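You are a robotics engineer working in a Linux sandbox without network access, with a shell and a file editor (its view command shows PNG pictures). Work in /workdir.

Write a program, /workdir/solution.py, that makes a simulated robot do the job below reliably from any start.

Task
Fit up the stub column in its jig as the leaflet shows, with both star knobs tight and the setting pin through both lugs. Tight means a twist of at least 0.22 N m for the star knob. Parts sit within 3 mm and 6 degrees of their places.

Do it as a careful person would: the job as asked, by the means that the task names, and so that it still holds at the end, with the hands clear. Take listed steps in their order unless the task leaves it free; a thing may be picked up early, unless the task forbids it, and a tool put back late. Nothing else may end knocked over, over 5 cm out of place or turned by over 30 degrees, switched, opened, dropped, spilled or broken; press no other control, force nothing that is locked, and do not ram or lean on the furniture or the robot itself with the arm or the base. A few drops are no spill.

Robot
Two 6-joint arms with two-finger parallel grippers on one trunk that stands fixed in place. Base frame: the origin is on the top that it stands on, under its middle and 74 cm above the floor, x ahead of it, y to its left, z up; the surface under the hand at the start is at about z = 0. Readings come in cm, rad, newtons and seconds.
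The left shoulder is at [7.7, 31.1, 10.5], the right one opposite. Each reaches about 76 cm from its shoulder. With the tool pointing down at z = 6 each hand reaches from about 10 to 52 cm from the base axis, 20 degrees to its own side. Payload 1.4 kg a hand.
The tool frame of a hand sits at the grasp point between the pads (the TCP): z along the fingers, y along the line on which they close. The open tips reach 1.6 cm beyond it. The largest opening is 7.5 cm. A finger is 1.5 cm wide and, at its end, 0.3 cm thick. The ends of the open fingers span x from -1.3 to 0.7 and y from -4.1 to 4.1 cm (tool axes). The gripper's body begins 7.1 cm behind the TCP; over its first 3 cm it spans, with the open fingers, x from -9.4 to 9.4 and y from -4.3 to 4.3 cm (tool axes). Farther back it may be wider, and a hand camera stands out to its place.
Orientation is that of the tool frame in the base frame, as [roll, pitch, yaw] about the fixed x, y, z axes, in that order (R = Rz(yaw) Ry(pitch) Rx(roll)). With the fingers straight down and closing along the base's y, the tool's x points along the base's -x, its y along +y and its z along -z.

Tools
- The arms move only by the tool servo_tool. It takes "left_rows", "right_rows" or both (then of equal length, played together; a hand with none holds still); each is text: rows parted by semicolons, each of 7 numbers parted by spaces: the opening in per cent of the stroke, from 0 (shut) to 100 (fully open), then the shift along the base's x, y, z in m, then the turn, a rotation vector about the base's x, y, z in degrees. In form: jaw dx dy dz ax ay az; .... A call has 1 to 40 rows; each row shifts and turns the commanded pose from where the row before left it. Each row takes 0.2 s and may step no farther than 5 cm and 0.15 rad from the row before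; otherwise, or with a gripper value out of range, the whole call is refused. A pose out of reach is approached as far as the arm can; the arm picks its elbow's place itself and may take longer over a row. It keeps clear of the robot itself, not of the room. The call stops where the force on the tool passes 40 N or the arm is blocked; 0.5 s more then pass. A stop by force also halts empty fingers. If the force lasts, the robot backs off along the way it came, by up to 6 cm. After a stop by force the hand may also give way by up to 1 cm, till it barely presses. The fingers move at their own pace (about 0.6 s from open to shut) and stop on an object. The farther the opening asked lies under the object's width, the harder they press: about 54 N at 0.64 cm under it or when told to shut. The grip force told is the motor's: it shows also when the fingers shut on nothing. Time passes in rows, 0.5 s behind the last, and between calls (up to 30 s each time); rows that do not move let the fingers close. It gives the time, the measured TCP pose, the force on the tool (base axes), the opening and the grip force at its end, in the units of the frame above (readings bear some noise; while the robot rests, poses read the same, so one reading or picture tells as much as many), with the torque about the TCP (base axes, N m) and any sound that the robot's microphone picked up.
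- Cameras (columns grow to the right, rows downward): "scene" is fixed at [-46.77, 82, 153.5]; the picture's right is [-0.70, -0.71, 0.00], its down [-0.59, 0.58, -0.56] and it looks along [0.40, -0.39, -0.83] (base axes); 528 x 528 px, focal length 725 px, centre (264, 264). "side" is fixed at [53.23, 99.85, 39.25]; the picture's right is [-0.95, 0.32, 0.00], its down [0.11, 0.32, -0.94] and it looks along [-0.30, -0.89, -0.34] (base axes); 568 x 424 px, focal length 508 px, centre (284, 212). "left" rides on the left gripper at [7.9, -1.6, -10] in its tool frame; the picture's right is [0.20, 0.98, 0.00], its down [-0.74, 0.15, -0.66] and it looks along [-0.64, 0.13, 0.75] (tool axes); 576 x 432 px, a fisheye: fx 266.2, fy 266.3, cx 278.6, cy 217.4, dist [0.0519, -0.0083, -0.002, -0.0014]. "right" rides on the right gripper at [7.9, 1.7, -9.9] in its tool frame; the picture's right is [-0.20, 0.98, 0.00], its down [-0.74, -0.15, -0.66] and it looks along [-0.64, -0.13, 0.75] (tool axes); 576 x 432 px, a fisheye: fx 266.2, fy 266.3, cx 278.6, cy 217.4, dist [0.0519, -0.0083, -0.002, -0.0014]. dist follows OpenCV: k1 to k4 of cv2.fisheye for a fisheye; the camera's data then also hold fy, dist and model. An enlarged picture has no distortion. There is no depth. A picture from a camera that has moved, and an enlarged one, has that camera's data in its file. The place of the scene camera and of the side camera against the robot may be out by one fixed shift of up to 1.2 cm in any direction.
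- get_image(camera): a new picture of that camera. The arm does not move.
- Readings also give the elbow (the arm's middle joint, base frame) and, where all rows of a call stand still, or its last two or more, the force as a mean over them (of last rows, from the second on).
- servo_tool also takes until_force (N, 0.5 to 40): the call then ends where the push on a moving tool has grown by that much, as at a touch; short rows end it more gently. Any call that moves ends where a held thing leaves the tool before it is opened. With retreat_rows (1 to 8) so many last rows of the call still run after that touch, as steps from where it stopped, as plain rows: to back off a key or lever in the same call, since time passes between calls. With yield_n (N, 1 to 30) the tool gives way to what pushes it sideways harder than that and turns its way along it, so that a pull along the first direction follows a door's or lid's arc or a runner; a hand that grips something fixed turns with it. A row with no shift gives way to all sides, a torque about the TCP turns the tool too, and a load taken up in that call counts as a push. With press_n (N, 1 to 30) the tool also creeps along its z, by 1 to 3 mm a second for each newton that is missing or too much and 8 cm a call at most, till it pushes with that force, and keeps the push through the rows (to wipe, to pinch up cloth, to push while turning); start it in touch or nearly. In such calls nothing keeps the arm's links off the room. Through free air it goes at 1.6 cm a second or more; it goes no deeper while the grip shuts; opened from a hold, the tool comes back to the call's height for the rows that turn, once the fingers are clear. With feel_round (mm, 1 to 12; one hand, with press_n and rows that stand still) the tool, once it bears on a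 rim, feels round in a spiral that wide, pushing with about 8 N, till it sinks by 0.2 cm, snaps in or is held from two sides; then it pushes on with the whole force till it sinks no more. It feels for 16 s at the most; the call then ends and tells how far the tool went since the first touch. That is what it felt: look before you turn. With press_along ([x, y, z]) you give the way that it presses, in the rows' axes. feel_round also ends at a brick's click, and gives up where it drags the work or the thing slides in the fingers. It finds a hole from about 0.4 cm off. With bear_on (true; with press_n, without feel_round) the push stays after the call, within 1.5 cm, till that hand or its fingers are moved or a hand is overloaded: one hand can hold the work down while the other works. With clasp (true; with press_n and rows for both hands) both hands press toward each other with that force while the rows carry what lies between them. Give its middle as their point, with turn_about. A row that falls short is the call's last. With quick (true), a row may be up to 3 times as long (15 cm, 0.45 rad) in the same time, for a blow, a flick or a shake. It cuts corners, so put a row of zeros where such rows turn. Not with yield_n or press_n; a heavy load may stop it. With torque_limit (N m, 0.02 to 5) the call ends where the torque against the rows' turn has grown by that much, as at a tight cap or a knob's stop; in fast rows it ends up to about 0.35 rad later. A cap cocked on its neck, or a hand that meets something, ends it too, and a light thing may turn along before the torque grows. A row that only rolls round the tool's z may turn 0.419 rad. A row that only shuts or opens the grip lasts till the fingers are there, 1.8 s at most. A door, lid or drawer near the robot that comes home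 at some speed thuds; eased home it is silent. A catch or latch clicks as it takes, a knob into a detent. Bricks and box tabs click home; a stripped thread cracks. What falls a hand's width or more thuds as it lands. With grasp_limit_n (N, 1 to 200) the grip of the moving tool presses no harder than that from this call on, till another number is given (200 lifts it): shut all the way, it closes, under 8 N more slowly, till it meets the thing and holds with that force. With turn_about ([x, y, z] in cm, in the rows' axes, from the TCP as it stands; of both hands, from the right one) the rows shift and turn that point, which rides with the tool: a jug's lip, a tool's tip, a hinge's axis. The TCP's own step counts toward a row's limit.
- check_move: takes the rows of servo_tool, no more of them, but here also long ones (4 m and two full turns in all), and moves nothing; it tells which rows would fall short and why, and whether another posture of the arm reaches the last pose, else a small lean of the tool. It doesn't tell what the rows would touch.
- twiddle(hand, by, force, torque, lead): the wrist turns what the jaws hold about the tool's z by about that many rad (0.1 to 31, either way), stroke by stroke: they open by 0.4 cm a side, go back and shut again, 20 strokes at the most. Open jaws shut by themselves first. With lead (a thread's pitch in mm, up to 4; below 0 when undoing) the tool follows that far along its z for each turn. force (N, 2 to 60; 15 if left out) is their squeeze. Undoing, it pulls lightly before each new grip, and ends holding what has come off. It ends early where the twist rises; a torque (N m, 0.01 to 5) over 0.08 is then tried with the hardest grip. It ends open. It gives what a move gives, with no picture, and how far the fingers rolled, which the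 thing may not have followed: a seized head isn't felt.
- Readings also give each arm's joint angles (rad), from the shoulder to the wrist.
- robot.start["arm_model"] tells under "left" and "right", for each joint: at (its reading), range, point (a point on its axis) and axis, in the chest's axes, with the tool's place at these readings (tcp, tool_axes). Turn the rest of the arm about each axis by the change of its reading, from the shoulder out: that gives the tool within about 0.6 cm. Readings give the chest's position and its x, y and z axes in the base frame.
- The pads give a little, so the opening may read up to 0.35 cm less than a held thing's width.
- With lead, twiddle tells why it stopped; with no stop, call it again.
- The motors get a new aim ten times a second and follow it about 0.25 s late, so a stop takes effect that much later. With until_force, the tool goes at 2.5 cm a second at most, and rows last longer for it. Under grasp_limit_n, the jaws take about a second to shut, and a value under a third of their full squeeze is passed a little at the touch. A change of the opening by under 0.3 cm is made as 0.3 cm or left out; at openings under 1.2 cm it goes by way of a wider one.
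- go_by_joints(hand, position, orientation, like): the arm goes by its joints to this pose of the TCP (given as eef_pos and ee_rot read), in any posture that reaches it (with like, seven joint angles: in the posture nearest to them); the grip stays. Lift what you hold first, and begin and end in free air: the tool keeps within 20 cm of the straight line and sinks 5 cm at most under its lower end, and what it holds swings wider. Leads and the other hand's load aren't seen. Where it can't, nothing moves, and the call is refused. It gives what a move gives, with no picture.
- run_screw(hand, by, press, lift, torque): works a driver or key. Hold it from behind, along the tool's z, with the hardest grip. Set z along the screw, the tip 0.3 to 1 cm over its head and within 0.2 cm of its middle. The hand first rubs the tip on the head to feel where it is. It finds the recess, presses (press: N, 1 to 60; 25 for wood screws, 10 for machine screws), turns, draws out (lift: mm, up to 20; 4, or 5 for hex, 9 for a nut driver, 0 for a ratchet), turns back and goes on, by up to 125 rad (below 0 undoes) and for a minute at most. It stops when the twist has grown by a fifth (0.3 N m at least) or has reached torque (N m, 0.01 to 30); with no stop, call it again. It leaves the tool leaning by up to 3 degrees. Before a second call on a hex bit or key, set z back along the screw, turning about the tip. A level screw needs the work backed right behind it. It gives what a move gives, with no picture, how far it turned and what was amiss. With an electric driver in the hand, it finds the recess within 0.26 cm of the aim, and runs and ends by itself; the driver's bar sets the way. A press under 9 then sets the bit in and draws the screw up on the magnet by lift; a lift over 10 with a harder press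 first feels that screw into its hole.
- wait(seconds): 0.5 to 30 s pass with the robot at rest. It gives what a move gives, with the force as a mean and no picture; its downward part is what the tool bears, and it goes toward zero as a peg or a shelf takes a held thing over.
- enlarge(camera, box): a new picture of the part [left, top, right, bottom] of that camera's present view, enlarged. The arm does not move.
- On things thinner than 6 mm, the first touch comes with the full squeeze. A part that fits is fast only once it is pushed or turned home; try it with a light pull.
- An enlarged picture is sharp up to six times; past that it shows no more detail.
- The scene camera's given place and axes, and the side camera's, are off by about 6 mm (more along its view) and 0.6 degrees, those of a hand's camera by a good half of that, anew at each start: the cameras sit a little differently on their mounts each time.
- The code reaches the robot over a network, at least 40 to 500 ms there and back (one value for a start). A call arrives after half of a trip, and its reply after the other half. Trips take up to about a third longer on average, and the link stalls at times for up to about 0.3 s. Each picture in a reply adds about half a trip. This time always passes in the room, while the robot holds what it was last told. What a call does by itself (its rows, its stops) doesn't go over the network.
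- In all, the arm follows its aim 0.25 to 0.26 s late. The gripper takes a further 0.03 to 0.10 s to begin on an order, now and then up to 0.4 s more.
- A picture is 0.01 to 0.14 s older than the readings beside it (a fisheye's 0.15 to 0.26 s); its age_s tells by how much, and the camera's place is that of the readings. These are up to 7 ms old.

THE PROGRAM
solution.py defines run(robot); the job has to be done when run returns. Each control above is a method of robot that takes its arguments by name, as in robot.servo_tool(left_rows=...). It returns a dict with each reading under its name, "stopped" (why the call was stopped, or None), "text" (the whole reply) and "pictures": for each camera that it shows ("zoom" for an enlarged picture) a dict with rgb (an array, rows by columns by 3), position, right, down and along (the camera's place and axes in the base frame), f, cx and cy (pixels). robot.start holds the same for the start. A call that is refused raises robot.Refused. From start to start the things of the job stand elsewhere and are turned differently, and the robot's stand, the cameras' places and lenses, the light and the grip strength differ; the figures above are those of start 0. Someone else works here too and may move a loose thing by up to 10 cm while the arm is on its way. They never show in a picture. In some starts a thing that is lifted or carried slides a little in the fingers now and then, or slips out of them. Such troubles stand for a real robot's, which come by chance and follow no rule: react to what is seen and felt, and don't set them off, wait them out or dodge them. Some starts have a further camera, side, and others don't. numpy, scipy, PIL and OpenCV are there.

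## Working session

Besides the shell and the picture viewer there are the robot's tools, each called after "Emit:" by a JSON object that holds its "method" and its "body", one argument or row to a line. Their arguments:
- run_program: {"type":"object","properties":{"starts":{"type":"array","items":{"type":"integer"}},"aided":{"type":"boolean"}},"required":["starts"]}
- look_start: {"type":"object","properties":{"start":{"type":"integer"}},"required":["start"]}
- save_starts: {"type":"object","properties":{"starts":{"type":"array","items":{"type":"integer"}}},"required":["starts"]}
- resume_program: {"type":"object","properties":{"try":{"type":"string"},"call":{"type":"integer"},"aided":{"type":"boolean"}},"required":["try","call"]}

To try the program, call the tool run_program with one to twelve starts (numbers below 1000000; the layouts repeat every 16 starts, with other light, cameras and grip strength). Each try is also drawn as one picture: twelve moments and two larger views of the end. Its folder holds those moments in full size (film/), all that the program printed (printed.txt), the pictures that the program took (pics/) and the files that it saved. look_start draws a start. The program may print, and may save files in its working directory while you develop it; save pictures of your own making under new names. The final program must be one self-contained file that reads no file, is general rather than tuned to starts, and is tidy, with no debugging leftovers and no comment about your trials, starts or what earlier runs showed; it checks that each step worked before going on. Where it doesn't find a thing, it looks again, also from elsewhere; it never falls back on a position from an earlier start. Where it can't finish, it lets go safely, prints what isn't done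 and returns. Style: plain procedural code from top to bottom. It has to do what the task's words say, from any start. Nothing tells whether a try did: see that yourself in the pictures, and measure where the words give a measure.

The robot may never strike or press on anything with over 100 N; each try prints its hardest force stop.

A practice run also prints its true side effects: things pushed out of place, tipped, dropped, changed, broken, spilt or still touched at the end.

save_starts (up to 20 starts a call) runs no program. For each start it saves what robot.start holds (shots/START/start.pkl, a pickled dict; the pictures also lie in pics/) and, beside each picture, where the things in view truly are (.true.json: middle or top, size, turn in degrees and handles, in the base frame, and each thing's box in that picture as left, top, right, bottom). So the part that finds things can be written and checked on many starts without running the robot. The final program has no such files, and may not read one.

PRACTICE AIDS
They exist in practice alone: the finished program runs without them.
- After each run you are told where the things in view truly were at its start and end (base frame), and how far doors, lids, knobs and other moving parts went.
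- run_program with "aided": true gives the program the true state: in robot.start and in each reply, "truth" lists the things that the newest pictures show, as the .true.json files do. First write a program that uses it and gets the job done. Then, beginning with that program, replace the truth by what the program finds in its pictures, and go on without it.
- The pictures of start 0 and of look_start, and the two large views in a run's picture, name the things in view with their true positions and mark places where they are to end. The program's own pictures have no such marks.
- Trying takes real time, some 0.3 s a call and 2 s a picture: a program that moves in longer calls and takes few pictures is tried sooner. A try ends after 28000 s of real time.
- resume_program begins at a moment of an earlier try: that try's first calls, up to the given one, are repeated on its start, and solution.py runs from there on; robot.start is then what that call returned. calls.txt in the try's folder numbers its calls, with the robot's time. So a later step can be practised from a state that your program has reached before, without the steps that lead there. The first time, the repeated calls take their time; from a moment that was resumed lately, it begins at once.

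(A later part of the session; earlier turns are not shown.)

```bash
cd /workdir/dev; cat geo.py kin.py
```

```text
import contextlib
import itertools
import numpy as np
import cv2
from scipy.optimize import least_squares
from scipy.spatial.transform import Rotation

# ---------------------------------------------------------------- poses (cm, degrees)

def pose(position=(0, 0, 0), rotation=None):
    M = np.eye(4)
    M[:3, 3] = position
    if rotation is not None:
        M[:3, :3] = rotation
    return M


def shift(x=0.0, y=0.0, z=0.0):
    return pose((x, y, z))


def turn(axis, degrees):
    return pose(rotation=Rotation.from_euler(axis, degrees, degrees=True).as_matrix())


def flat(x, y, z, yaw):
    return shift(x, y, z) @ turn('z', yaw)


def inverse(M):
    return pose(-M[:3, :3].T @ M[:3, 3], M[:3, :3].T)


def apply(M, points):
    return np.asarray(points, float) @ M[:3, :3].T + M[:3, 3]


def from_twist(v):
    return pose(v[:3], Rotation.from_rotvec(v[3:]).as_matrix())


def to_twist(M):
    return np.r_[M[:3, 3], Rotation.from_matrix(M[:3, :3]).as_rotvec()]


def yaw_of(M):
    return np.degrees(np.arctan2(M[1, 0], M[0, 0]))


def wrap(angle, period=360.0):
    return (angle + period / 2) % period - period / 2


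def unit(v):
    return v / (np.linalg.norm(v, axis=-1, keepdims=True) + 1e-12)


# ---------------------------------------------------------------- cameras

def camera_pose(picture):
    u, _, vt = np.linalg.svd(np.array([picture['right'], picture['down'], picture['along']], float).T)
    return pose(picture['position'], u @ vt)


def project(picture, P):
    """Pixels of points given in the camera's own frame."""
    if 'dist' not in picture:
        return picture['f'] * P[..., :2] / np.maximum(P[..., 2:], 1e-3) + (picture['cx'], picture['cy'])
    r = np.hypot(P[..., 0], P[..., 1]) + 1e-9
    angle = np.minimum(np.arctan2(r, P[..., 2]), 1.5)
    k, a = picture['dist'], angle * angle
    scale = angle * (1 + a * (k[0] + a * (k[1] + a * (k[2] + a * k[3])))) / r
    return P[..., :2] * scale[..., None] * (picture['f'], picture['fy']) + (picture['cx'], picture['cy'])


def sight(picture, pixels):
    """Unit rays of pixels, in the camera's own frame."""
    xy = (np.asarray(pixels, float) - (picture['cx'], picture['cy'])) / (picture['f'], picture.get('fy', picture['f']))
    if 'dist' not in picture:
        return unit(np.concatenate([xy, np.ones_like(xy[..., :1])], -1))
    r = np.linalg.norm(xy, axis=-1, keepdims=True) + 1e-9
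    angle, k = r.copy(), picture['dist']
    for _ in range(8):
        a = angle * angle
        angle = r / (1 + a * (k[0] + a * (k[1] + a * (k[2] + a * k[3]))))
    return np.concatenate([xy / r * np.sin(angle), np.cos(angle)], -1)


def on_level(picture, camera, pixels, z):
    d = sight(picture, pixels) @ camera[:3, :3].T
    return camera[:3, 3] + d * ((z - camera[2, 3]) / np.minimum(d[..., 2], -1e-3))[..., None]


# ---------------------------------------------------------------- solids

def solid(faces):
    """A mesh from plane faces; each is a list of loops, the outer one anticlockwise from outside."""
    triangles, owner, normals, sides = [], [], [], {}
    for loops in faces:
        outer = np.array(loops[0], float)
        normal = unit(np.cross(outer, np.roll(outer, -1, 0)).sum(0))
        for loop in loops:
            loop = np.array(loop, float)
            for i in range(1, len(loop) - 1):
                triangles.append(loop[[0, i, i + 1]])
                owner.append(len(normals))
            for a, b in zip(loop, np.roll(loop, -1, 0)):
                key = frozenset((tuple(a.round(6)), tuple(b.round(6))))
                sides.setdefault(key, [a, b]).append(normal)
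        normals.append(normal)
    edges = np.array([s for s in sides.values() if len(s) == 4])
    return {'triangles': np.array(triangles), 'owner': np.array(owner), 'normals': np.array(normals)[owner],
            'edges': edges[:, :2], 'beside': edges[:, 2:]}


def anticlockwise(outline):
    p = np.array(outline, float)
    q = np.roll(p, -1, 0)
    return p if (p[:, 0] * q[:, 1] - p[:, 1] * q[:, 0]).sum() > 0 else p[::-1]


def prism(outline, z0, z1, holes=()):
    loops = [anticlockwise(outline)] + [anticlockwise(h)[::-1] for h in holes]
    faces = [[[(x, y, z1) for x, y in loop] for loop in loops], [[(x, y, z0) for x, y in loop[::-1]] for loop in loops]]
    for loop in loops:
        for a, b in zip(loop, np.roll(loop, -1, 0)):
            faces.append([[(*a, z0), (*b, z0), (*b, z1), (*a, z1)]])
    return solid(faces)


def loft(rings):
    """A solid through rings of points, each anticlockwise about the way to the next."""
    faces = [[rings[0][::-1]], [rings[-1]]]
    for low, high in zip(rings, rings[1:]):
        for i in range(len(low)):
            faces.append([[low[i - 1], low[i], high[i], high[i - 1]]])
    return solid(faces)


def circle(x, y, radius, n=20):
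    a = np.arange(n) * 2 * np.pi / n
    return np.c_[x + radius * np.cos(a), y + radius * np.sin(a)]


def oblong(x, y, length, width, chamfer=0.0):
    a, b, c = length / 2, width / 2, chamfer
    if not c:
        return np.array([(-a, -b), (a, -b), (a, b), (-a, b)]) + (x, y)
    return np.array([(c - a, -b), (a - c, -b), (a, c - b), (a, b - c), (a - c, b), (c - a, b), (-a, b - c), (-a, c - b)]) + (x, y)


def lathe(x, y, profile, n=20):
    return loft([[(*p, z) for p in circle(x, y, radius, n)] for radius, z in profile])


def moved(mesh, M):
    R = M[:3, :3].T
    return dict(mesh, triangles=apply(M, mesh['triangles']), edges=apply(M, mesh['edges']),
                normals=mesh['normals'] @ R, beside=mesh['beside'] @ R)


def joined(meshes):
    first = np.cumsum([0] + [m['owner'][-1] + 1 for m in meshes])
    whole = {key: np.concatenate([m[key] for m in meshes]) for key in ('triangles', 'normals', 'edges', 'beside')}
    return dict(whole, owner=np.concatenate([m['owner'] + n for m, n in zip(meshes, first)]))


def hidden(points, mesh, eye, slack=0.04):
    """Which points the mesh hides from the eye; all three are in one frame."""
    corners = mesh['triangles'] - eye
    depth = np.einsum('ij,ij->i', corners[:, 0], mesh['normals'])
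    front = depth < 0
    covered = np.zeros(len(points), bool)
    if not front.any() or not len(points):
        return covered
    corners, normals, depth = corners[front], mesh['normals'][front], depth[front]
    distance = np.linalg.norm(points - eye, axis=1)
    rays = (points - eye) / distance[:, None]
    spokes = unit(corners.reshape(-1, 3))
    middle = unit(spokes.mean(0))
    cone = (spokes @ middle).min()
    near = np.flatnonzero(rays @ middle >= (cone if cone > 0 else -1))
    rays = rays[near] + (1.1e-6, 2.3e-6, 0.7e-6)
    above = sum((rays @ np.cross(corners[:, i - 1], corners[:, i]).T > 0).astype(np.int8) for i in range(3))
    starts = np.flatnonzero(np.diff(mesh['owner'][front], prepend=-1))
    winding = np.add.reduceat((above == 0).astype(np.int8) - (above == 3), starts, axis=1)
    reach = depth[starts] / np.minimum(rays @ normals[starts].T, -1e-9)
    covered[near] = ((winding != 0) & (reach < distance[near, None] - slack)).any(1)
    return covered


#DEV{
import os, pickle, time
cv2.setNumThreads(1)
np.set_printoptions(precision=2, suppress=True, linewidth=200)
def note(*a):
    with open('log.txt', 'a') as f:
        print(*[round(float(x), 2) if isinstance(x, (float, np.floating)) else x for x in a], file=f)
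SNAPS=[0]
def snap(scene, views, label):
    from track import outline
    ims=[]
    for pic,cam in views:
        im=pic['rgb'][:,:,::-1].copy(); s=outline(scene,pic,cam,4)
        cols=[(0,255,0),(0,255,255),(255,0,255),(255,255,0),(0,128,255)]; names=list(scene)
        for o,(u,v) in zip(s['owner'],s['pixels']): im[int(v),int(u)]=cols[names.index(o)%5]
        ims.append(np.pad(im,((0,576-im.shape[0]),(0,0),(0,0))))
    SNAPS[0]+=1; os.makedirs('snaps',exist_ok=True)
    cv2.imwrite(f'snaps/{SNAPS[0]:03d}.jpg',np.hstack(ims),[1,92]); return SNAPS[0]
from devtools import checkpoint
def keep(d,label):
    os.makedirs('snaps',exist_ok=True); pickle.dump(d,open(f'snaps/{label}{SNAPS[0]+1:03d}.pkl','wb'))
#DEV}
from geo import *

# ---------------------------------------------------------------- the arms

SIDE = {'left': 1.0, 'right': -1.0}
DOWN = pose(rotation=np.diag([-1.0, 1.0, -1.0]))
UPPER_ARM, FOREARM, WRIST = 26.4, (24.5, 6.0), 7.4
DRAWN = {hand: {'foot': np.array([6, 30 * side, 10.5]), 'pads': np.array([-4.4, 0, -16.63])} for hand, side in SIDE.items()}
LOWEST = np.array([-2.5, -1.536, 0.035, -1.536, -1.536, -2.06])
HIGHEST = np.array([2.5, 2.059, 3.054, 1.536, 1.536, 2.06])


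def spin(axis, angle):
    i, j = (axis + 1) % 3, (axis + 2) % 3
    M = np.zeros(np.shape(angle) + (4, 4))
    M[..., axis, axis] = M[..., 3, 3] = 1
    M[..., i, i] = M[..., j, j] = np.cos(angle)
    M[..., j, i] = np.sin(angle)
    M[..., i, j] = -M[..., j, i]
    return M


def links(arm, q):
    """The frames of the six joints and of the tool, for one set of angles or for many."""
    frames = [pose(arm['foot']) @ spin(2, q[..., 0])]
    frames.append(frames[-1] @ shift(2) @ spin(1, q[..., 1]))
    frames.append(frames[-1] @ shift(z=UPPER_ARM) @ spin(1, q[..., 2] - np.pi / 2))
    frames.append(frames[-1] @ shift(FOREARM[0], 0, FOREARM[1]) @ spin(1, q[..., 3] - np.pi / 2))
    frames.append(frames[-1] @ shift(z=-WRIST) @ spin(0, q[..., 4]))
    frames.append(frames[-1] @ spin(2, q[..., 5]))
    return frames + [frames[-1] @ pose(arm['pads']) @ DOWN]


def jacobian(arm, q):
    frames = links(arm, q)
    axes = np.array([frame[:3, axis] for frame, axis in zip(frames, (2, 1, 1, 1, 0, 2))])
    levers = frames[-1][:3, 3] - np.array([frame[:3, 3] for frame in frames[:6]])
    return np.vstack([np.cross(axes, levers).T, axes.T])


def joints_for(arm, tool):
    """The joint angles for a tool pose, limits aside; None beyond the arm's length."""
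    wrist = tool @ DOWN @ pose(-arm['pads'])
    x, y, z = wrist[:3, 3] - arm['foot']
    yaw = np.arctan2(y, x)
    R = spin(2, -yaw)[:3, :3] @ wrist[:3, :3]
    pitch = np.arctan2(R[0, 2], R[2, 2])
    r, z = np.hypot(x, y) - 2 + WRIST * np.sin(pitch), z + WRIST * np.cos(pitch)
    forearm = np.hypot(*FOREARM)
    cosine = (r * r + z * z - UPPER_ARM ** 2 - forearm ** 2) / (2 * UPPER_ARM * forearm)
    if abs(cosine) > 1:
        return None
    bend = np.arccos(cosine)
    shoulder = np.arctan2(r, z) - np.arctan2(forearm * np.sin(bend), UPPER_ARM + forearm * cosine)
    elbow = bend + np.arctan2(FOREARM[1], FOREARM[0])
    return np.array([yaw, shoulder, elbow, pitch + np.pi - shoulder - elbow,
                     -np.arcsin(np.clip(R[1, 2], -1, 1)), np.arctan2(R[1, 0], R[1, 1])])


def aimed(position, heading, lean=0.0):
    """A tool pose whose camera looks toward the heading; the fingers lean forward from straight down."""
    return flat(*position, heading) @ turn('y', -lean) @ DOWN


def tool_read(reply, hand):
    return pose(reply[hand + '_eef_pos'], Rotation.from_euler('xyz', reply[hand + '_ee_rot']).as_matrix())
```

```bash
cd /workdir/dev; cat track.py parts.py
```

```text
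from kin import *

# ---------------------------------------------------------------- fitting edges of known shapes to pictures
# A scene maps names to nodes. A node stands at a pose in its parent's frame and may be moved by the fit;
# its doubt is a 6 x 6 root of the covariance of that pose.

ROUNDING = 0.012


def doubt(x=0.0, y=0.0, z=0.0, roll=0.0, pitch=0.0, yaw=0.0):
    return np.diag([x, y, z, *np.radians([roll, pitch, yaw])])


def node(parent, at, mesh=None, root=None, traced=True):
    return {'parent': parent, 'at': at, 'mesh': mesh, 'root': root, 'traced': traced, 'u': np.zeros(6)}


def lineage(scene, name):
    return [] if name is None else [name] + lineage(scene, scene[name]['parent'])


def local(n):
    return n['at'] if n['root'] is None else n['at'] @ from_twist(n['root'] @ n['u'])


def placed(scene, name):
    return np.eye(4) if name is None else placed(scene, scene[name]['parent']) @ local(scene[name])


def gradients(picture, blur):
    """Colour gradients of the picture, in units of what counts as a clear edge."""
    store = picture.setdefault('gradients', {})
    if blur not in store:
        image = cv2.GaussianBlur(16 * np.sqrt(picture['rgb'].astype(np.float32) + 6), (0, 0), blur)
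        gx, gy = cv2.Sobel(image, -1, 1, 0), cv2.Sobel(image, -1, 0, 1)
        grain = np.median(np.linalg.norm(gx[::5, ::5], axis=2))
        clear = max(3.5 * grain, 36 / (blur + 0.5))
        store[blur] = gx / clear, gy / clear
    return store[blur]


def in_picture(picture, pixels, border=3):
    height, width = picture['rgb'].shape[:2]
    inside = ((pixels > border) & (pixels < (width - border, height - border))).all(-1)
    if 'dist' in picture:
        inside &= np.linalg.norm(pixels - (picture['cx'], picture['cy']), axis=-1) < 1.03 * picture['f']
    return inside


def edge_points(picture, mesh, M, spacing):
    """Points along the mesh's edges that face the camera, with their ways, in the mesh's frame, and their edges' numbers."""
    edges, beside = mesh['edges'], mesh['beside']
    facing = np.einsum('ijk,ik->ij', beside, inverse(M)[:3, 3] - edges.mean(1)) > 0
    sharp = np.einsum('ij,ij->i', beside[:, 0], beside[:, 1]) < 0.8
    edges = edges[np.where(sharp, facing.any(1), facing[:, 0] != facing[:, 1])]
    ends = unit(apply(M, edges))
    length = picture['f'] * np.linalg.norm(ends[:, 1] - ends[:, 0], axis=1) / spacing
    marks = np.arange(0.5, length.sum())
    which = np.searchsorted(np.cumsum(length), marks)
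    part = (np.cumsum(length)[which] - marks) / length[which]
    way = edges[which, 1] - edges[which, 0]
    points = edges[which, 0] + way * part[:, None]
    seen = apply(M, points)
    keep = (seen[:, 2] > 1) & in_picture(picture, project(picture, seen))
    return points[keep], unit(way[keep]), which[keep]


def outline(scene, picture, camera, spacing):
    """The edge points that the camera should see: owner, place in the owner's frame, pixel and normal."""
    to_camera = inverse(placed(scene, camera))
    frames = {name: to_camera @ placed(scene, name) for name, n in scene.items() if n['mesh'] is not None}
    owner, edge, own, points, ways = [], [], [], [], []
    for name, M in frames.items():
        if scene[name]['traced']:
            P, way, which = edge_points(picture, scene[name]['mesh'], M, spacing)
            owner += [name] * len(P)
            edge += list(which)
            own.append(P)
            points.append(apply(M, P))
            ways.append(way @ M[:3, :3].T)
    owner, own, points, ways = np.array(owner, str), np.vstack(own), np.vstack(points), np.vstack(ways)
    keep = np.ones(len(points), bool)
    for name, M in frames.items():
        back = inverse(M)
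        keep[keep] = ~hidden(apply(back, points[keep]), scene[name]['mesh'], back[:3, 3])
    pixels = project(picture, points[keep])
    along = unit(project(picture, points[keep] + 0.01 * ways[keep]) - pixels)
    return {'owner': owner[keep], 'edge': np.array(edge)[keep], 'own': own[keep], 'points': points[keep], 'pixels': pixels,
            'normals': np.c_[-along[:, 1], along[:, 0]]}


def edges_near(picture, pixels, normals, radius):
    """Offsets along each normal, and strengths, of the best few edges that run the right way."""
    gx, gy = gradients(picture, 0.8 if radius < 8 else 1.4)
    steps = np.arange(-radius - 1, radius + 2)
    along = np.c_[normals[:, 1], -normals[:, 0]]
    across_sum = along_sum = 0
    for aside in (-1.5, 0, 1.5):
        at = (pixels[:, None] + normals[:, None] * steps[:, None] + along[:, None] * aside - 0.5).astype(np.float32)
        x, y = (cv2.remap(g, at[..., 0], at[..., 1], cv2.INTER_LINEAR) for g in (gx, gy))
        across_sum = across_sum + x * normals[:, :1, None] + y * normals[:, 1:, None]
        along_sum = along_sum + x * along[:, :1, None] + y * along[:, 1:, None]
    g = np.linalg.norm(across_sum, axis=2) / 3
    clean = g - np.linalg.norm(along_sum, axis=2) / 2
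    before, here, after = g[:, :-2], g[:, 1:-1], g[:, 2:]
    strength = np.where((here >= after) & (here > before) & (clean[:, 1:-1] > 0.25), clean[:, 1:-1], 0)
    offsets = steps[1:-1] + 0.5 * (before - after) / np.minimum(before - 2 * here + after, -1e-6)
    best = np.argsort(-strength, axis=1)[:, :4]
    strength = np.take_along_axis(strength, best, 1)
    return np.take_along_axis(offsets, best, 1).clip(-99, 99), strength / np.sqrt(1 + strength ** 2)


def fit(scene, views, radii, spacing=5):
    """Moves the doubtful nodes onto the edges in the views, each a picture and its camera's node."""
    free = [name for name, n in scene.items() if n['root'] is not None]
    for radius in radii:
        found = []
        for picture, camera in views:
            seen = outline(scene, picture, camera, spacing)
            if len(seen['own']):
                found.append((picture, camera, seen, *edges_near(picture, seen['pixels'], seen['normals'], radius)))
        for width in radius * np.array([0.6, 0.45, 0.33, 0.25]):
            H = np.eye(6 * len(free))
            b = -np.concatenate([scene[name]['u'] for name in free])
            poses = {name: placed(scene, name) for name in scene}
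            support = {}
            for picture, camera, seen, offsets, strengths in found:
                to_camera = inverse(poses[camera])
                for name in np.unique(seen['owner']):
                    rows = seen['owner'] == name
                    P, normals = apply(to_camera @ poses[name], seen['own'][rows]), seen['normals'][rows]
                    pixels = project(picture, P)
                    slope = np.stack([((project(picture, P + step) - pixels) * normals).sum(1) for step in 1e-3 * np.eye(3)], 1) * 1e3
                    misses = offsets[rows] - ((pixels - seen['pixels'][rows]) * normals).sum(1)[:, None]
                    likely = strengths[rows] * np.exp(-0.5 * (misses / width) ** 2)
                    pick = np.arange(len(P)), likely.argmax(1)
                    weight = likely[pick] / (likely[pick] + 0.25) / max(width, 1.0) ** 2
                    carriers, eyes = lineage(scene, name), lineage(scene, camera)
                    J = np.zeros((len(P), len(b)))
                    for k, other in enumerate(free):
                        sign = (other in carriers) - (other in eyes)
                        if sign:
                            M = to_camera @ poses[other]
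                            pull = slope @ M[:3, :3]
                            J[:, 6 * k:6 * k + 6] = sign * np.c_[pull, np.cross(apply(inverse(M), P), pull)] @ scene[other]['root']
                    # The points of one edge share an error, as edges are a little rounded.
                    terms = np.c_[J, misses[pick]]
                    starts = np.flatnonzero(np.diff(seen['edge'][rows], prepend=-1))
                    sums = np.add.reduceat(terms * weight[:, None], starts)
                    blunt = (ROUNDING * np.linalg.norm(slope, axis=1, keepdims=True)) ** 2
                    shared = np.add.reduceat(weight, starts) + 1 / blunt[starts, 0]
                    products = terms.T @ (terms * weight[:, None]) - sums.T @ (sums / shared[:, None])
                    H += products[:-1, :-1]
                    b += products[:-1, -1]
                    matched = (strengths[rows] * np.exp(-0.5 * misses ** 2 / (1 + blunt))).max(1).sum()
                    support[name] = support.get(name, 0) + np.array([matched, len(P)])
            for name, step in zip(free, np.linalg.solve(H, b).reshape(-1, 6)):
                scene[name]['u'] = scene[name]['u'] + step
    covariance = np.linalg.inv(H)
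    for k, name in enumerate(free):
        root = scene[name]['root']
        scene[name]['covariance'] = root @ covariance[6 * k:6 * k + 6, 6 * k:6 * k + 6] @ root.T
    for name, n in scene.items():
        n['matched'], n['expected'] = support.get(name, (0.0, 0.0))


def edge_maps(picture, blur):
    """For each of eight directions, how near each pixel is to an edge across that direction, from 0 to 255."""
    if 'maps' not in picture:
        gx, gy = gradients(picture, 0.8)
        xx, xy, yy = (gx * gx).sum(2), (gx * gy).sum(2), (gy * gy).sum(2)
        picture['maps'] = []
        for angle in np.arange(8) * np.pi / 8:
            c, s = np.float32(np.cos(angle)), np.float32(np.sin(angle))
            across = np.maximum(c * c * xx + 2 * c * s * xy + s * s * yy, 0)
            strength = np.maximum(np.sqrt(across) - 1.5 * np.sqrt(np.maximum(xx + yy - across, 0)) - 0.2, 0)
            picture['maps'].append((255 * strength / (1 + strength)).astype(np.uint8))
    reach = np.ones((2 * int(blur / 2) + 1,) * 2, np.uint8)
    maps = np.array([cv2.GaussianBlur(cv2.dilate(m, reach), (0, 0), blur) for m in picture['maps']])
    maps[:, [0, -1]] = maps[:, :, [0, -1]] = 0
    return maps


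def search(scene, name, picture, camera, blurs=(6, 4, 2.5, 1.5, 1), count=1500):
    """Tries many poses of one node within its doubt and moves it to the one that meets most edges."""
    n = scene[name]
    seen = outline(scene, picture, camera, 4)
    is_eye = name in lineage(scene, camera)
    rows = np.flatnonzero([(name in lineage(scene, owner)) != is_eye for owner in seen['owner']])
    if len(rows) < 8:
        return
    rows = rows[np.linspace(0, len(rows) - 1, min(len(rows), 260)).astype(int)]
    bins = np.round(np.arctan2(seen['normals'][rows, 1], seen['normals'][rows, 0]) / (np.pi / 8)).astype(int) % 8
    to_camera = inverse(placed(scene, camera))
    rest = to_camera @ placed(scene, n['parent']) @ n['at']
    now = to_camera @ placed(scene, name)
    own = apply(inverse(rest if is_eye else now), seen['points'][rows])
    height, width = picture['rgb'].shape[:2]
    rng = np.random.default_rng(0)
    used = np.abs(n['root']).sum(0) > 0
    tries = np.vstack([n['u'], rng.normal(size=(2 * count, 6)) * used])
    for blur in blurs:
        maps = edge_maps(picture, blur)
        for _ in range(2):
            twists = tries @ n['root'].T
            R = Rotation.from_rotvec(twists[:, 3:]).as_matrix()
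            if is_eye:
                P = apply(now, (own - twists[:, None, :3]) @ R)
            else:
                P = apply(rest, own @ R.transpose(0, 2, 1) + twists[:, None, :3])
            pixels = project(picture, P).astype(int)
            score = maps[bins, pixels[..., 1].clip(0, height - 1), pixels[..., 0].clip(0, width - 1)].mean(1) / 255
            order = np.argsort(0.002 * (tries ** 2).sum(1) - score)
            best = tries[order[:max(count // 25, 12)]]
            first, second, third = (best[rng.integers(len(best), size=count)] for _ in range(3))
            tries = np.vstack([best, first + rng.uniform(0.1, 0.7, (count, 1)) * (second - third)])
    n['u'] = best[0]
from track import *

# ---------------------------------------------------------------- the shapes of things
# Each thing's frame lies on the face that it rests on. Blocks are what the arms keep clear of.

BOTH = (-1, 1)
UPRIGHT = turn('x', 90)
BOARD = turn('y', -32)


def jig_mesh():
    solids = [prism(oblong(0, 0, 19, 30, 0.4), 0, 2, [circle(a * 7.8, y, 0.8, 14) for a in BOTH for y in range(-10, 11, 5)])]
    for a in BOTH:
        solids += [lathe(a * 4.8, -a * 4.8, [(0.65, 2), (0.65, 2.9), (0.3, 3.72)], 14),
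                   lathe(a * 4.5, a * 9, [(0.5, 2), (0.5, 4.62)], 14),
                   prism(oblong(a * 4.5, a * 12.1, 3.55, 1.8), 2, 2.58)]
        for b in BOTH:
            solids += [prism(oblong(a * 4.5 + b * 1.565, a * 12.1, 0.4, 1.55), 2.58, 3.2),
                       prism(circle(a * 8.1, b * 13.6, 0.5, 14), 2, 2.03)]
    return joined(solids)


def holder_mesh():
    slots = [oblong(-4.25, 7.5 - 5 * k, 2.1, 0.7) for k in range(4)] + [oblong(4.25, 7.5 - 5 * k, 2.5, 0.7) for k in range(2)]
    solids = [prism(oblong(0, 0, 15.5, 20), 0, 2, slots)]
    for a in BOTH:
        solids.append(prism(oblong(4.25 + a * 2.3, -5.5, 0.8, 4), 2, 2.8))
        solids += [prism(oblong(4.25 + a * 2.3, -5.5 + b * 1.06, 0.8, 0.58), 2.8, 3.2) for b in BOTH]
    return joined(solids)


def rest_mesh():
    return joined([prism(oblong(0, 0, 15, 23.5), 0, 0.8)] + [prism(oblong(a * 3.05, 0, 1, 22.5), 0.8, 2) for a in BOTH])


def sole_mesh():
    holes = [oblong(0, 0, 5.1, 5.1)] + [circle(a * 4.8, b * 4.8, 0.705, 16) for a in BOTH for b in BOTH]
    holes += [oblong(a * 4.5, 0, 2, 0.66) for a in BOTH] + [oblong(0, a * 4.5, 0.66, 2) for a in BOTH]
    return prism(oblong(0, 0, 13, 13, 0.2), 0, 0.6, holes)


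def head_mesh():
    holes = [oblong(a * 2.35, 0, 0.4, 2.1) for a in BOTH] + [oblong(0, a * 1.6, 2.4, 0.66) for a in BOTH]
    return prism(oblong(0, 0, 9.4, 5.6, 0.2), 0, 0.6, holes)


def post_mesh():
    tube = prism(oblong(0, 0, 5, 5, 0.2), 0, 10, [oblong(0, 0, 4.4, 4.4, 0.1)])
    return joined([tube] + [prism(oblong(a * 2.35, 0, 0.3, 2), 10, 10.6) for a in BOTH])


def knob_mesh():
    angle = np.arange(36) * np.pi / 18
    radius = 1.8 + 0.2 * np.cos(6 * angle)
    star = np.c_[radius * np.cos(angle), radius * np.sin(angle)]
    return joined([prism(star, 0.87, 2.4, [circle(0, 0, 0.55)]), lathe(0, 0, [(1.15, 0), (1.15, 0.87)], 24)])


def tabbed(profile, tab, holes=()):
    """An upright plate whose profile begins and ends on its foot, with a tab below."""
    half = [(tab / 2 - 0.05, -0.56), (tab / 2, -0.42), (tab / 2, 0)]
    under = [(-x, z) for x, z in half[::-1]] + half
    return moved(prism(under + profile, -0.29, 0.29, holes), UPRIGHT)


MESH = {
    'jig': jig_mesh(), 'holder': holder_mesh(), 'rest': rest_mesh(),
    'leaflet': moved(prism(oblong(0, 0, 0.3, 42), 0, 30), inverse(BOARD)),
    'sole': sole_mesh(), 'head': head_mesh(), 'post': post_mesh(), 'knob': knob_mesh(),
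    'strap': prism(oblong(0, 0, 7, 2.4, 0.2), 0, 1, [circle(0, 0, 0.58)]),
    'gusset': tabbed([(1.8, 0), (1.8, 1.15), (-0.3, 6), (-1.9, 6), (-1.9, 0.6), (-1.3, 0)], 1.9),
    'lug': tabbed([(2.2, 0), (2.2, 4.1), (1.9, 4.4), (-1.9, 4.4), (-2.2, 4.1), (-2.2, 0)], 2.3, [circle(0, 2.6, 0.7)]),
    'pin': moved(lathe(0, 0, [(0.35, -4.5), (0.627, -3.6), (0.627, 3.6), (0.35, 4.5)], 24), turn('y', 90))}


def block(x, y, length, width, low, high, frame=np.eye(4)):
    return frame @ shift(x, y, (low + high) / 2), np.array([length, width, high - low]) / 2


BLOCKS = {
    'jig': [block(0, 0, 19, 30, 0, 2)] + [b for a in BOTH for b in (
        block(a * 4.8, -a * 4.8, 1.2, 1.2, 2, 3.7), block(a * 4.5, a * 9, 1, 1, 2, 4.6), block(a * 4.5, a * 12.1, 3.6, 1.8, 2, 3.2))],
    'holder': [block(0, 0, 15.5, 20, 0, 2)] + [b for a in BOTH for b in (
        block(4.25 + a * 2.3, -5.5, 0.8, 4, 2, 2.8), block(4.25 + a * 2.3, -5.5, 0.8, 2.7, 2.8, 3.2))],
    'rest': [block(0, 0, 15, 23.5, 0, 0.8)] + [block(a * 3.05, 0, 1, 22.5, 0.8, 2) for a in BOTH],
    'leaflet': [block(5, 0, 11, 43, 0, 31, inverse(BOARD)), block(10, 0, 20, 43, 0, 1)],
    'sole': [block(0, 0, 13, 13, 0, 0.6)], 'head': [block(0, 0, 9.4, 5.6, 0, 0.6)],
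    'post': [block(0, 0, 5, 5, 0, 10), block(0, 0, 5, 2, 10, 10.6)],
    'knob': [block(0, 0, 3.8, 3.8, 0, 2.4)], 'strap': [block(0, 0, 7, 2.4, 0, 1)],
    'gusset': [block(-0.05, 0, 3.7, 0.6, -0.6, 2.5), block(-0.35, 0, 3.1, 0.6, 2.5, 4.2), block(-0.7, 0, 2.4, 0.6, 4.2, 6)],
    'lug': [block(0, 0, 4.4, 0.6, -0.6, 4.4)], 'pin': [block(0, 0, 9, 1.2, -0.6, 0.6)]}

# A finger's sections in the tool frame: z, front, back, and its inner and outer side beyond the opening.
FINGER = [(-6.3, 0.55, -7.9, 0.4, 2.7), (-3.3, 0.42, -5.18, 0.216, 1.646), (-1.09, 0.37, -3.2, 0.085, 0.76),
          (0.2, 0.36, -2.03, 0.005, 0.538), (1.6, 0.37, -0.756, 0.0, 0.285)]
PALM = prism(oblong(-4.3, 0, 10.6, 9.8), -16, -6.3)


def fingers_mesh(opening, spare=0.0):
    fingers = []
    for side in BOTH:
        rings = []
        for z, front, back, inner, outer in FINGER:
            ring = [(back - spare, inner - spare), (front + spare, inner - spare),
                    (front + spare, outer + spare), (back - spare, inner + 0.25 + spare)]
            rings.append([(x, side * (opening / 2 + y), z + spare) for x, y in ring[::side]])
        fingers.append(loft(rings))
    return joined(fingers)
```

```bash
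cd /workdir/dev; cat arm.py see.py
```

```text
from parts import *

# ---------------------------------------------------------------- keeping clear
# The cell is a dict: the robot, its newest readings, the things (a scene) and each hand's calibration and load.

STROKE = 7.5
STAND = [block(0, 0, 11, 11, 0, 9), block(-3, 0, 9, 9, 9, 30), block(-8, 0, 14, 16, 30, 80)] + [
    b for side in BOTH for b in (block(6, 30 * side, 8.5, 8.5, 0, 14), block(5.5, 30 * side, 8.5, 21, 0, 1))]
ARM_BALLS = {1: [(0, 0, 0, 5.5), (0, 0, 5, 5), (0, 0, 10, 4.3), (0, 0, 16, 4.3), (0, 0, 21, 4.3)],
             2: [(0, 0, 0, 5.2), (5, 0, 5, 4.6), (11, 0, 6, 4), (17, 0, 6, 4), (24.5, 0, 6, 4.6)],
             3: [(0, 0, -7.4, 4.6), (4, 0, -7.4, 3.6), (-4, 0, -7.4, 3.6)]}


class Trouble(Exception):
    """A step did not work."""


def other(hand):
    return 'right' if hand == 'left' else 'left'


def kind_of(name):
    return name.split()[0]


def hand_balls(hand, opening):
    """Balls, as x, y, z and radius in the tool frame, that wrap the gripper and its camera."""
    z = np.r_[np.arange(1.6, -2, -0.45), -2.6, -3.4, -4.4, -5.4]
    front, back, inner, outer = (np.interp(z, *np.array(FINGER).T[[0, k]]) for k in range(1, 5))
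    front = np.maximum(front, 0.5)
    balls = [np.c_[x, side * (opening / 2 + y), z, 0 * z] for side in BOTH
             for x, y in ((front, inner), (front, outer), (back, inner), (back, inner + 0.3), ((front + back) / 2, outer * 0.8))]
    balls.append([(x, y, -7.4, 1.1) for x in np.linspace(-8.5, 0, 6) for y in np.linspace(-4, 4, 6)])
    balls.append([(0, side * (opening / 2 + 1.7), -6.8, 1.1) for side in BOTH])
    balls.append([(-4.4, 0, z, 3.6) for z in (-11, -14, -17)])
    balls.append([(x, -SIDE[hand] * (0.2 * x), z, r) for x, z, r in ((1, -11, 1.8), (3.5, -11, 1.5), (5.8, -11, 1.6), (8.3, -10.5, 2.1))])
    return np.vstack(balls)


def thing_balls(kind, M):
    points = []
    for frame, half in BLOCKS[kind]:
        grid = np.meshgrid(*(np.linspace(-h, h, int(np.ceil(h / 0.8)) + 1) for h in half))
        grid = np.stack(grid, -1).reshape(-1, 3)
        points.append(apply(M @ frame, grid[(np.abs(grid) > half - 1e-6).sum(1) > 1]))
    points = np.vstack(points)
    return np.c_[points, np.zeros(len(points))]


def carried(frames, balls):
    balls = np.asarray(balls, float)
    centres = balls[:, :3] @ frames[:, :3, :3].transpose(0, 2, 1) + frames[:, None, :3, 3]
    return np.concatenate([centres, np.tile(balls[:, 3:], (len(frames), 1, 1))], 2)


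def joints_read(cell, hand):
    a, side = cell['now'][hand + '_joint angles'], SIDE[hand]
    return np.array([-a[0] * side, a[1], a[3], a[4], (a[5] - np.pi / 2) * side, a[6] * side])


def joints_now(cell, hand):
    return joints_read(cell, hand) + cell[hand]['offsets']


def tool_now(cell, hand):
    """Where the tool truly is: the readings, with the joints' offsets and what the last look added."""
    arm, q, drift = cell[hand], joints_read(cell, hand), cell[hand]['drift']
    tool = tool_read(cell['now'], hand) @ inverse(links(DRAWN[hand], q)[-1]) @ links(arm, q + arm['offsets'])[-1]
    return pose(tool[:3, 3] + drift[:3, 3], drift[:3, :3] @ tool[:3, :3])


def hand_blocks(hand, opening, tool):
    """Blocks that wrap a gripper and its camera."""
    blocks = [block(-4.3, 0, 10.6, 10.4, -9, -6.3, tool), block(-4.4, 0, 7.2, 7.2, -20, -9, tool), block(5, -SIDE[hand], 11, 5, -13, -8.4, tool)]
    for low, high in itertools.pairwise((-6.3, -4.6, -3.1, -1.8, -0.7, 0.2, 1, 1.8)):
        back, outer = (np.interp(0.7 * low + 0.3 * high, *np.array(FINGER).T[[0, k]]) for k in (2, 4))
        blocks += [block((0.45 + back) / 2, side * (opening + outer) / 2, 0.45 - back, outer, low, high, tool) for side in BOTH]
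    return blocks


def arm_blocks(cell, hand, q):
    frames = links(cell[hand], q)
    return [block(0, 0, 10, 10, -5, 31, frames[1]), block(11, 0, 36, 10, -4, 11, frames[2]),
            block(0, 0, 15, 10, -12, 4, frames[3])] + hand_blocks(hand, cell['now'][hand + '_grip_width'], frames[6])


def obstacles(cell, hand=None, without=()):
    """The blocks round an arm; if its hand is named, those of the other arm and its load are among them."""
    things = cell['things']
    blocks = STAND + cell['unseen'] + (arm_blocks(cell, other(hand), joints_now(cell, other(hand))) if hand else [])
    for name in things:
        if name not in (*without, *SIDE) and things[name]['parent'] not in ([hand] if hand else SIDE):
            M = placed(things, name)
            blocks = blocks + [(M @ frame, half) for frame, half in BLOCKS[kind_of(name)]]
    return blocks


def gaps_to(frame, half, points):
    """How far points are outside a block, given by its frame and its half sizes."""
    outside = np.abs((points - frame[:3, 3]) @ frame[:3, :3]) - half
    return np.linalg.norm(np.maximum(outside, 0), axis=-1) + np.minimum(outside.max(-1), 0)


def clearance(cell, hand, q, balls, blocks):
    """The least gap, for each row of joint angles, between the arm and the table, the blocks and itself."""
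    frames = links(cell[hand], np.atleast_2d(q))
    limbs = np.concatenate([carried(frames[k], b) for k, b in ARM_BALLS.items()], 1)
    gripper = carried(frames[-1], balls)
    own = gripper[:, (balls[:, 3] > 0) & (balls[:, 3] < 3)][:, :, None] - limbs[:, None, :10] * (1, 1, 1, -1)
    least = (np.linalg.norm(own[..., :3], axis=3) - own[..., 3]).min((1, 2), initial=9) + 2
    everything = np.concatenate([limbs[:, 5:], gripper], 1)
    centres, radii = everything[..., :3], everything[..., 3]
    least = np.minimum(least, (centres[..., 2] - radii).min(1))
    for frame, half in blocks:
        if half.max() > 7 or gaps_to(frame, half, frames[-1][:, :3, 3]).min() < 25:
            least = np.minimum(least, (gaps_to(frame, half, centres) - radii).min(1))
    return least


def leeway(arm, q):
    """How far the nearest joint, or its reading, is from its limit."""
    if q is None:
        return -1.0
    both = np.array([q, q - arm['offsets']])
    return np.minimum(both - LOWEST, HIGHEST - both).min()


def load_balls(cell, hand):
    balls = [hand_balls(hand, cell['now'][hand + '_grip_width'])]
    for name, thing in cell['things'].items():
        if thing['parent'] == hand:
            balls.append(thing_balls(kind_of(name), thing['at']))
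    return np.vstack(balls)


def between(a, b, step=0.04):
    return np.linspace(a, b, int(np.abs(b - a).max() / step) + 2)


def route(cell, hand, goal):
    """Joint angles to pass through, so that the arm and its load stay clear on the way to the goal.
    Random paths grow from both ends till two can be joined; the berth is lessened where none can."""
    start, balls, blocks = joints_now(cell, hand), load_balls(cell, hand), obstacles(cell, hand)
    ends, rng = np.array([start, goal]), np.random.default_rng(len(cell['failures']))
    places, gaps = links(cell[hand], ends)[-1][:, :3, 3], clearance(cell, hand, ends, balls, blocks)

    def free(a, b):
        for step in (0.2, 0.03):
            q = between(a, b, step)
            away = np.linalg.norm(links(cell[hand], q)[-1][:, None, :3, 3] - places, axis=2)
            if (clearance(cell, hand, q, balls, blocks) < np.minimum(berth, (gaps - 0.15 + 0.06 * berth * away).min(1))).any():
                return False
        return True

    def length(path):
        return np.linalg.norm(np.diff(path, axis=0), axis=1).sum()

    for berth in (2.5, 1.6, 1.0):
        if free(start, goal):
            return [start, goal]
        trees, found = ([[start]], [[goal]]), []
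        for count in range(500):
            side = count % 2
            path = trees[side][int(len(trees[side]) * rng.random() ** 2)]
            step = rng.normal(size=6) * (0.3, 0.25, 0.3, 0.3, 0.3, 0.4) + rng.random() * np.array([0, -0.6, 0, 0.1, 0, 0])
            q = np.clip(path[-1] + rng.uniform(0.1, 0.7 + count / 500) * step, LOWEST + 0.15, HIGHEST - 0.15)
            if q[2] > 0.4 and free(path[-1], q):
                trees[side].append(path + [q])
                joins = sorted((path + [q] + rest[::-1] for rest in trees[1 - side]), key=length)
                found += [join[::1 - 2 * side] for join in joins[:3] if free(q, join[len(path) + 1])]
            if len(found) > 5 or found and count > 150:
                break
        if found:
            path = min(found, key=length)
            for k in range(len(path) - 2, 0, -1):
                if free(path[k - 1], path[k + 1]):
                    del path[k]
            return path
    raise Trouble(f'the {hand} arm has no clear way')


# ---------------------------------------------------------------- moving

def step_between(a, b):
    """The shift, and the turn about the TCP, from one pose to another, in the base's axes."""
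    return np.r_[b[:3, 3] - a[:3, 3], Rotation.from_matrix(b[:3, :3] @ a[:3, :3].T).as_rotvec()]


def servo(cell, hand, steps, **options):
    jaw = 100 * cell[hand]['jaw'] / STROKE
    rows = [' '.join(f'{v:.5f}' for v in (jaw, *step[:3] / 100, *np.degrees(step[3:]))) for step in np.array(steps, float)]
    for first in range(0, len(rows), 40):
        try:
            cell['now'] = cell['robot'].servo_tool(**{hand + '_rows': ';'.join(rows[first:first + 40])}, **options)
        except cell['robot'].Refused as refusal:
            note('REFUSED', refusal)
            return str(refusal)
        if cell['now']['stopped']:
            note('STOP', hand, cell['now']['stopped'], cell['now'][hand + '_wrist_force'], cell['now'][hand + '_eef_pos'])
            break
    cell['things'][hand]['at'] = tool_now(cell, hand)
    return cell['now']['stopped']


def eased(count):
    """From 0 to 1 in so many gentle steps, and one more to come to rest."""
    t = np.r_[np.linspace(0, 1, count + 1), 1]
    return t * t * (3 - 2 * t)


def travel(cell, hand, goal):
    """Goes through free air to these joint angles."""
    if leeway(cell[hand], goal) < -0.01:
        raise Trouble(f'the {hand} arm falls short')
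    cell[hand]['drift'] = np.eye(4)
    path = np.array(route(cell, hand, goal)) - cell[hand]['offsets']
    # The arm sags more as it stretches, so each leg is short and begins from a new reading.
    legs = [np.linspace(a, b, int(np.abs(b - a)[1:3].max() / 0.5) + 2)[1:] for a, b in zip(path, path[1:])]
    for stop in np.vstack(legs):
        start = joints_read(cell, hand)
        tools = links(DRAWN[hand], np.linspace(start, stop, 21))[-1]
        pace = np.abs([step_between(a, b) for a, b in zip(tools, tools[1:])])
        count = int(30 * max(np.linalg.norm(pace[:, :3], axis=1).max() / 3.5, np.linalg.norm(pace[:, 3:], axis=1).max() / 0.13)) + 3
        tools = links(DRAWN[hand], start + eased(count)[:, None] * (stop - start))[-1]
        if servo(cell, hand, [step_between(a, b) for a, b in zip(tools, tools[1:])]):
            raise Trouble(f'the {hand} arm was stopped on its way')
    reach = np.linalg.norm(tool_now(cell, hand)[:2, 3] - DRAWN[hand]['foot'][:2])
    cell[hand]['drift'] = shift(z=-0.015 * max(reach - 30, 0))


def come_to_rest(cell, hand):
    for count in range(8):
        before = cell['now'][hand + '_eef_pos']
        cell['now'] = cell['robot'].wait(seconds=0.5)
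        if np.linalg.norm(np.subtract(cell['now'][hand + '_eef_pos'], before)) < 0.04:
            break
        note('   swings', np.subtract(cell['now'][hand + '_eef_pos'], before))
    cell['things'][hand]['at'] = tool_now(cell, hand)


def step_to(cell, hand, tool):
    """The step of the readings that takes the true tool to this pose."""
    step = step_between(tool_now(cell, hand), tool)
    read, true = jacobian(DRAWN[hand], joints_read(cell, hand)), jacobian(cell[hand], joints_now(cell, hand))
    weights = np.array([1, 1, 1, 20, 20, 20])
    A = true * weights[:, None]
    return step + (read - true) @ np.linalg.solve(A.T @ A + 0.5 * np.eye(6), A.T @ (step * weights))


def glide(cell, hand, tool, speed=1.0, **options):
    """Goes straight to a pose close by, by so many cm a row."""
    step = step_to(cell, hand, tool)
    count = int(1.5 * max(np.linalg.norm(step[:3]) / speed, np.linalg.norm(step[3:]) / 0.06)) + 1
    return servo(cell, hand, np.diff(eased(count))[:, None] * step, **options)


def sweep(cell, hand, tools, **options):
    """Moves the tool as from each of these poses to the next."""
    drift = cell[hand]['drift']
    q = [joints_for(cell[hand], pose(M[:3, 3] - drift[:3, 3], drift[:3, :3].T @ M[:3, :3])) for M in tools]
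    if any(angles is None for angles in q):
        raise Trouble(f'the {hand} arm falls short')
    tools = links(DRAWN[hand], np.array(q) - cell[hand]['offsets'])[-1]
    return servo(cell, hand, [step_between(a, b) for a, b in zip(tools, tools[1:])] + [np.zeros(6)], **options)


def rise(cell, hand, height, rows=3):
    return servo(cell, hand, np.outer(np.diff(eased(rows)), (0, 0, height, 0, 0, 0)))


def miss(cell, hand, tool, point=(0, 0, 0)):
    """How far, in cm and degrees, a point of the tool is from where this pose would put it."""
    step = step_between(tool_now(cell, hand) @ shift(*point), tool @ shift(*point))
    return np.linalg.norm(step[:3]), np.degrees(np.linalg.norm(step[3:]))


def settle(cell, hand, tool, within=0.1, point=(0, 0, 0), tries=6):
    """Nudges the tool until it rests at the pose in spite of the joints' friction; eases off if something is in its way."""
    start, sent = tool_read(cell['now'], hand), np.zeros(6)
    for _ in range(tries):
        far, turned = miss(cell, hand, tool, point)
        step = step_to(cell, hand, tool)
        if far < within and turned < 0.2 + 6 * within or servo(cell, hand, np.outer([0.5, 0.4, 0, 0], step)):
            return
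        sent += 0.9 * step
        lost = sent - step_between(start, tool_read(cell['now'], hand))
        if np.linalg.norm(lost[:3]) > 0.75:
            note('   held up', lost)
            servo(cell, hand, np.outer([-0.4, -0.3, 0], lost))
            return


def open_to(cell, hand, opening, **options):
    cell[hand]['jaw'] = float(np.clip(opening, 0, STROKE))
    servo(cell, hand, np.zeros((3, 6)), **options)
    return cell['now'][hand + '_grip_width']
from arm import *

# ---------------------------------------------------------------- looking

def new_cell(robot):
    cell = {'robot': robot, 'now': robot.start, 'things': {}, 'views': [], 'done': {}, 'failures': [],
            'unseen': [block(55, 0, 90, 200, 0, 11), block(70, 0, 40, 200, 0, 30)]}
    for hand in SIDE:
        lens = robot.start['pictures'][hand]
        cell[hand] = {'foot': DRAWN[hand]['foot'], 'pads': DRAWN[hand]['pads'] + (-0.2, 0, 0.22), 'offsets': np.zeros(6),
                      'first joints': joints_read(cell, hand), 'drift': np.eye(4), 'jaw': STROKE, 'lens': lens,
                      'mount': inverse(tool_read(robot.start, hand)) @ camera_pose(lens),
                      'mount doubt': doubt(0.4, 0.4, 0.6, 0.3, 0.3, 0.3)}
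        cell['things'][hand] = node(None, tool_now(cell, hand))
    return cell


def wide_picture(cell, hand):
    come_to_rest(cell, hand)
    return cell['robot'].get_image(camera=hand)['pictures'][hand]


def close_picture(cell, hand, points):
    """An enlarged picture round points that are given in the camera's frame."""
    lens = cell[hand]['lens']
    size = np.array(lens['rgb'].shape[1::-1])
    pixels = project(lens, points)
    low = np.clip(pixels.min(0) - 8, (60, 0), size - (120, 60))
    high = np.clip(pixels.max(0) + 8, low + 50, size - (60, 0))
    return cell['robot'].enlarge(camera=hand, box=[int(v) for v in (*low, *high)])['pictures']['zoom']


def share(n):
    """The part of a node's edges that the last fit found."""
    return n['matched'] / max(n['expected'], 10)


def calibrate_mount(cell, hand):
    """Finds the camera's true place on the gripper from the fingers' outline."""
    arm, opening = cell[hand], cell['now'][hand + '_grip_width']
    tips = [(0, side * (opening / 2 + 1.2), z) for side in BOTH for z in (2, -2)]
    picture = close_picture(cell, hand, apply(inverse(arm['mount']), tips))
    scene = {'camera': node(None, arm['mount'], root=arm['mount doubt']), 'fingers': node(None, np.eye(4), fingers_mesh(opening))}
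    search(scene, 'camera', picture, 'camera')
    fit(scene, [(picture, 'camera')], (8, 5, 3, 2))
    note('mount', hand, share(scene['fingers']), apply(inverse(placed(scene, 'camera')), (0, 0, 0)))
    if share(scene['fingers']) > 0.3:
        arm['mount'] = placed(scene, 'camera')
        arm['mount doubt'] = np.linalg.cholesky(scene['camera']['covariance'] + doubt(0.02, 0.02, 0.04, 0.02, 0.02, 0.02) ** 2)


def viewpoint(cell, hand, target, distance, roll=None, sides=None):
    """The cost and the joint angles of a pose from which the hand's camera sees a point from about that far,
    from above or from one of these sides."""
    rng, now = np.random.default_rng(int(cell['now']['time'])), joints_now(cell, hand)
    choices = []
    for _ in range(1200):
        slant = abs(rng.normal(0, 30)) if sides is None else rng.uniform(0, 70)
        far, aside = distance * rng.uniform(0.8, 1.25), rng.uniform((-32, -18), (-6, 18))
        eye = pose(target) @ turn('zxz', (rng.uniform(0, 360), 180 - slant, rng.uniform(0, 360))) @ shift(z=-far)
        q = joints_for(cell[hand], eye @ turn('xy', aside) @ inverse(cell[hand]['mount']))
        if leeway(cell[hand], q) > 0.12 and q[2] > 0.5:
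            cost = slant / 25 if sides is None else 4 * np.arccos((-sides @ eye[:3, 2]).max())
            cost += 4 * abs(np.log(far / distance)) + (0.25 * np.abs(q - now).sum() if roll is None else abs(q[5] - roll))
            choices.append((cost, q))
    balls, blocks = load_balls(cell, hand), obstacles(cell)
    for cost, q in sorted(choices, key=lambda choice: choice[0]):
        if clearance(cell, hand, q, balls, blocks)[0] > 3:
            return cost, q
    return np.inf, None


def view(cell, target, distance, hands=SIDE, roll=None, sides=None):
    """Has the handier arm look at a point and keeps the picture; tells which hand that is, if any could."""
    _, q, hand = min(((*viewpoint(cell, hand, target, distance, roll, sides), hand) for hand in hands), key=lambda choice: choice[0])
    if q is None:
        return None
    try:
        park(cell, other(hand))
        travel(cell, hand, q)
    except Trouble:
        return None
    cell['views'].append({'hand': hand, 'picture': wide_picture(cell, hand), 'joints': joints_read(cell, hand),
                          'opening': cell['now'][hand + '_grip_width']})
    return hand


def tool_of(cell, seen):
    return links(cell[seen['hand']], seen['joints'] + cell[seen['hand']]['offsets'])[-1]


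def park(cell, hand):
    goal = np.array([SIDE[hand] * 0.5, -0.35, 1.75, 1.2, 0, 0])
    if np.abs(joints_now(cell, hand) - goal).max() > 0.2:
        travel(cell, hand, goal)
```

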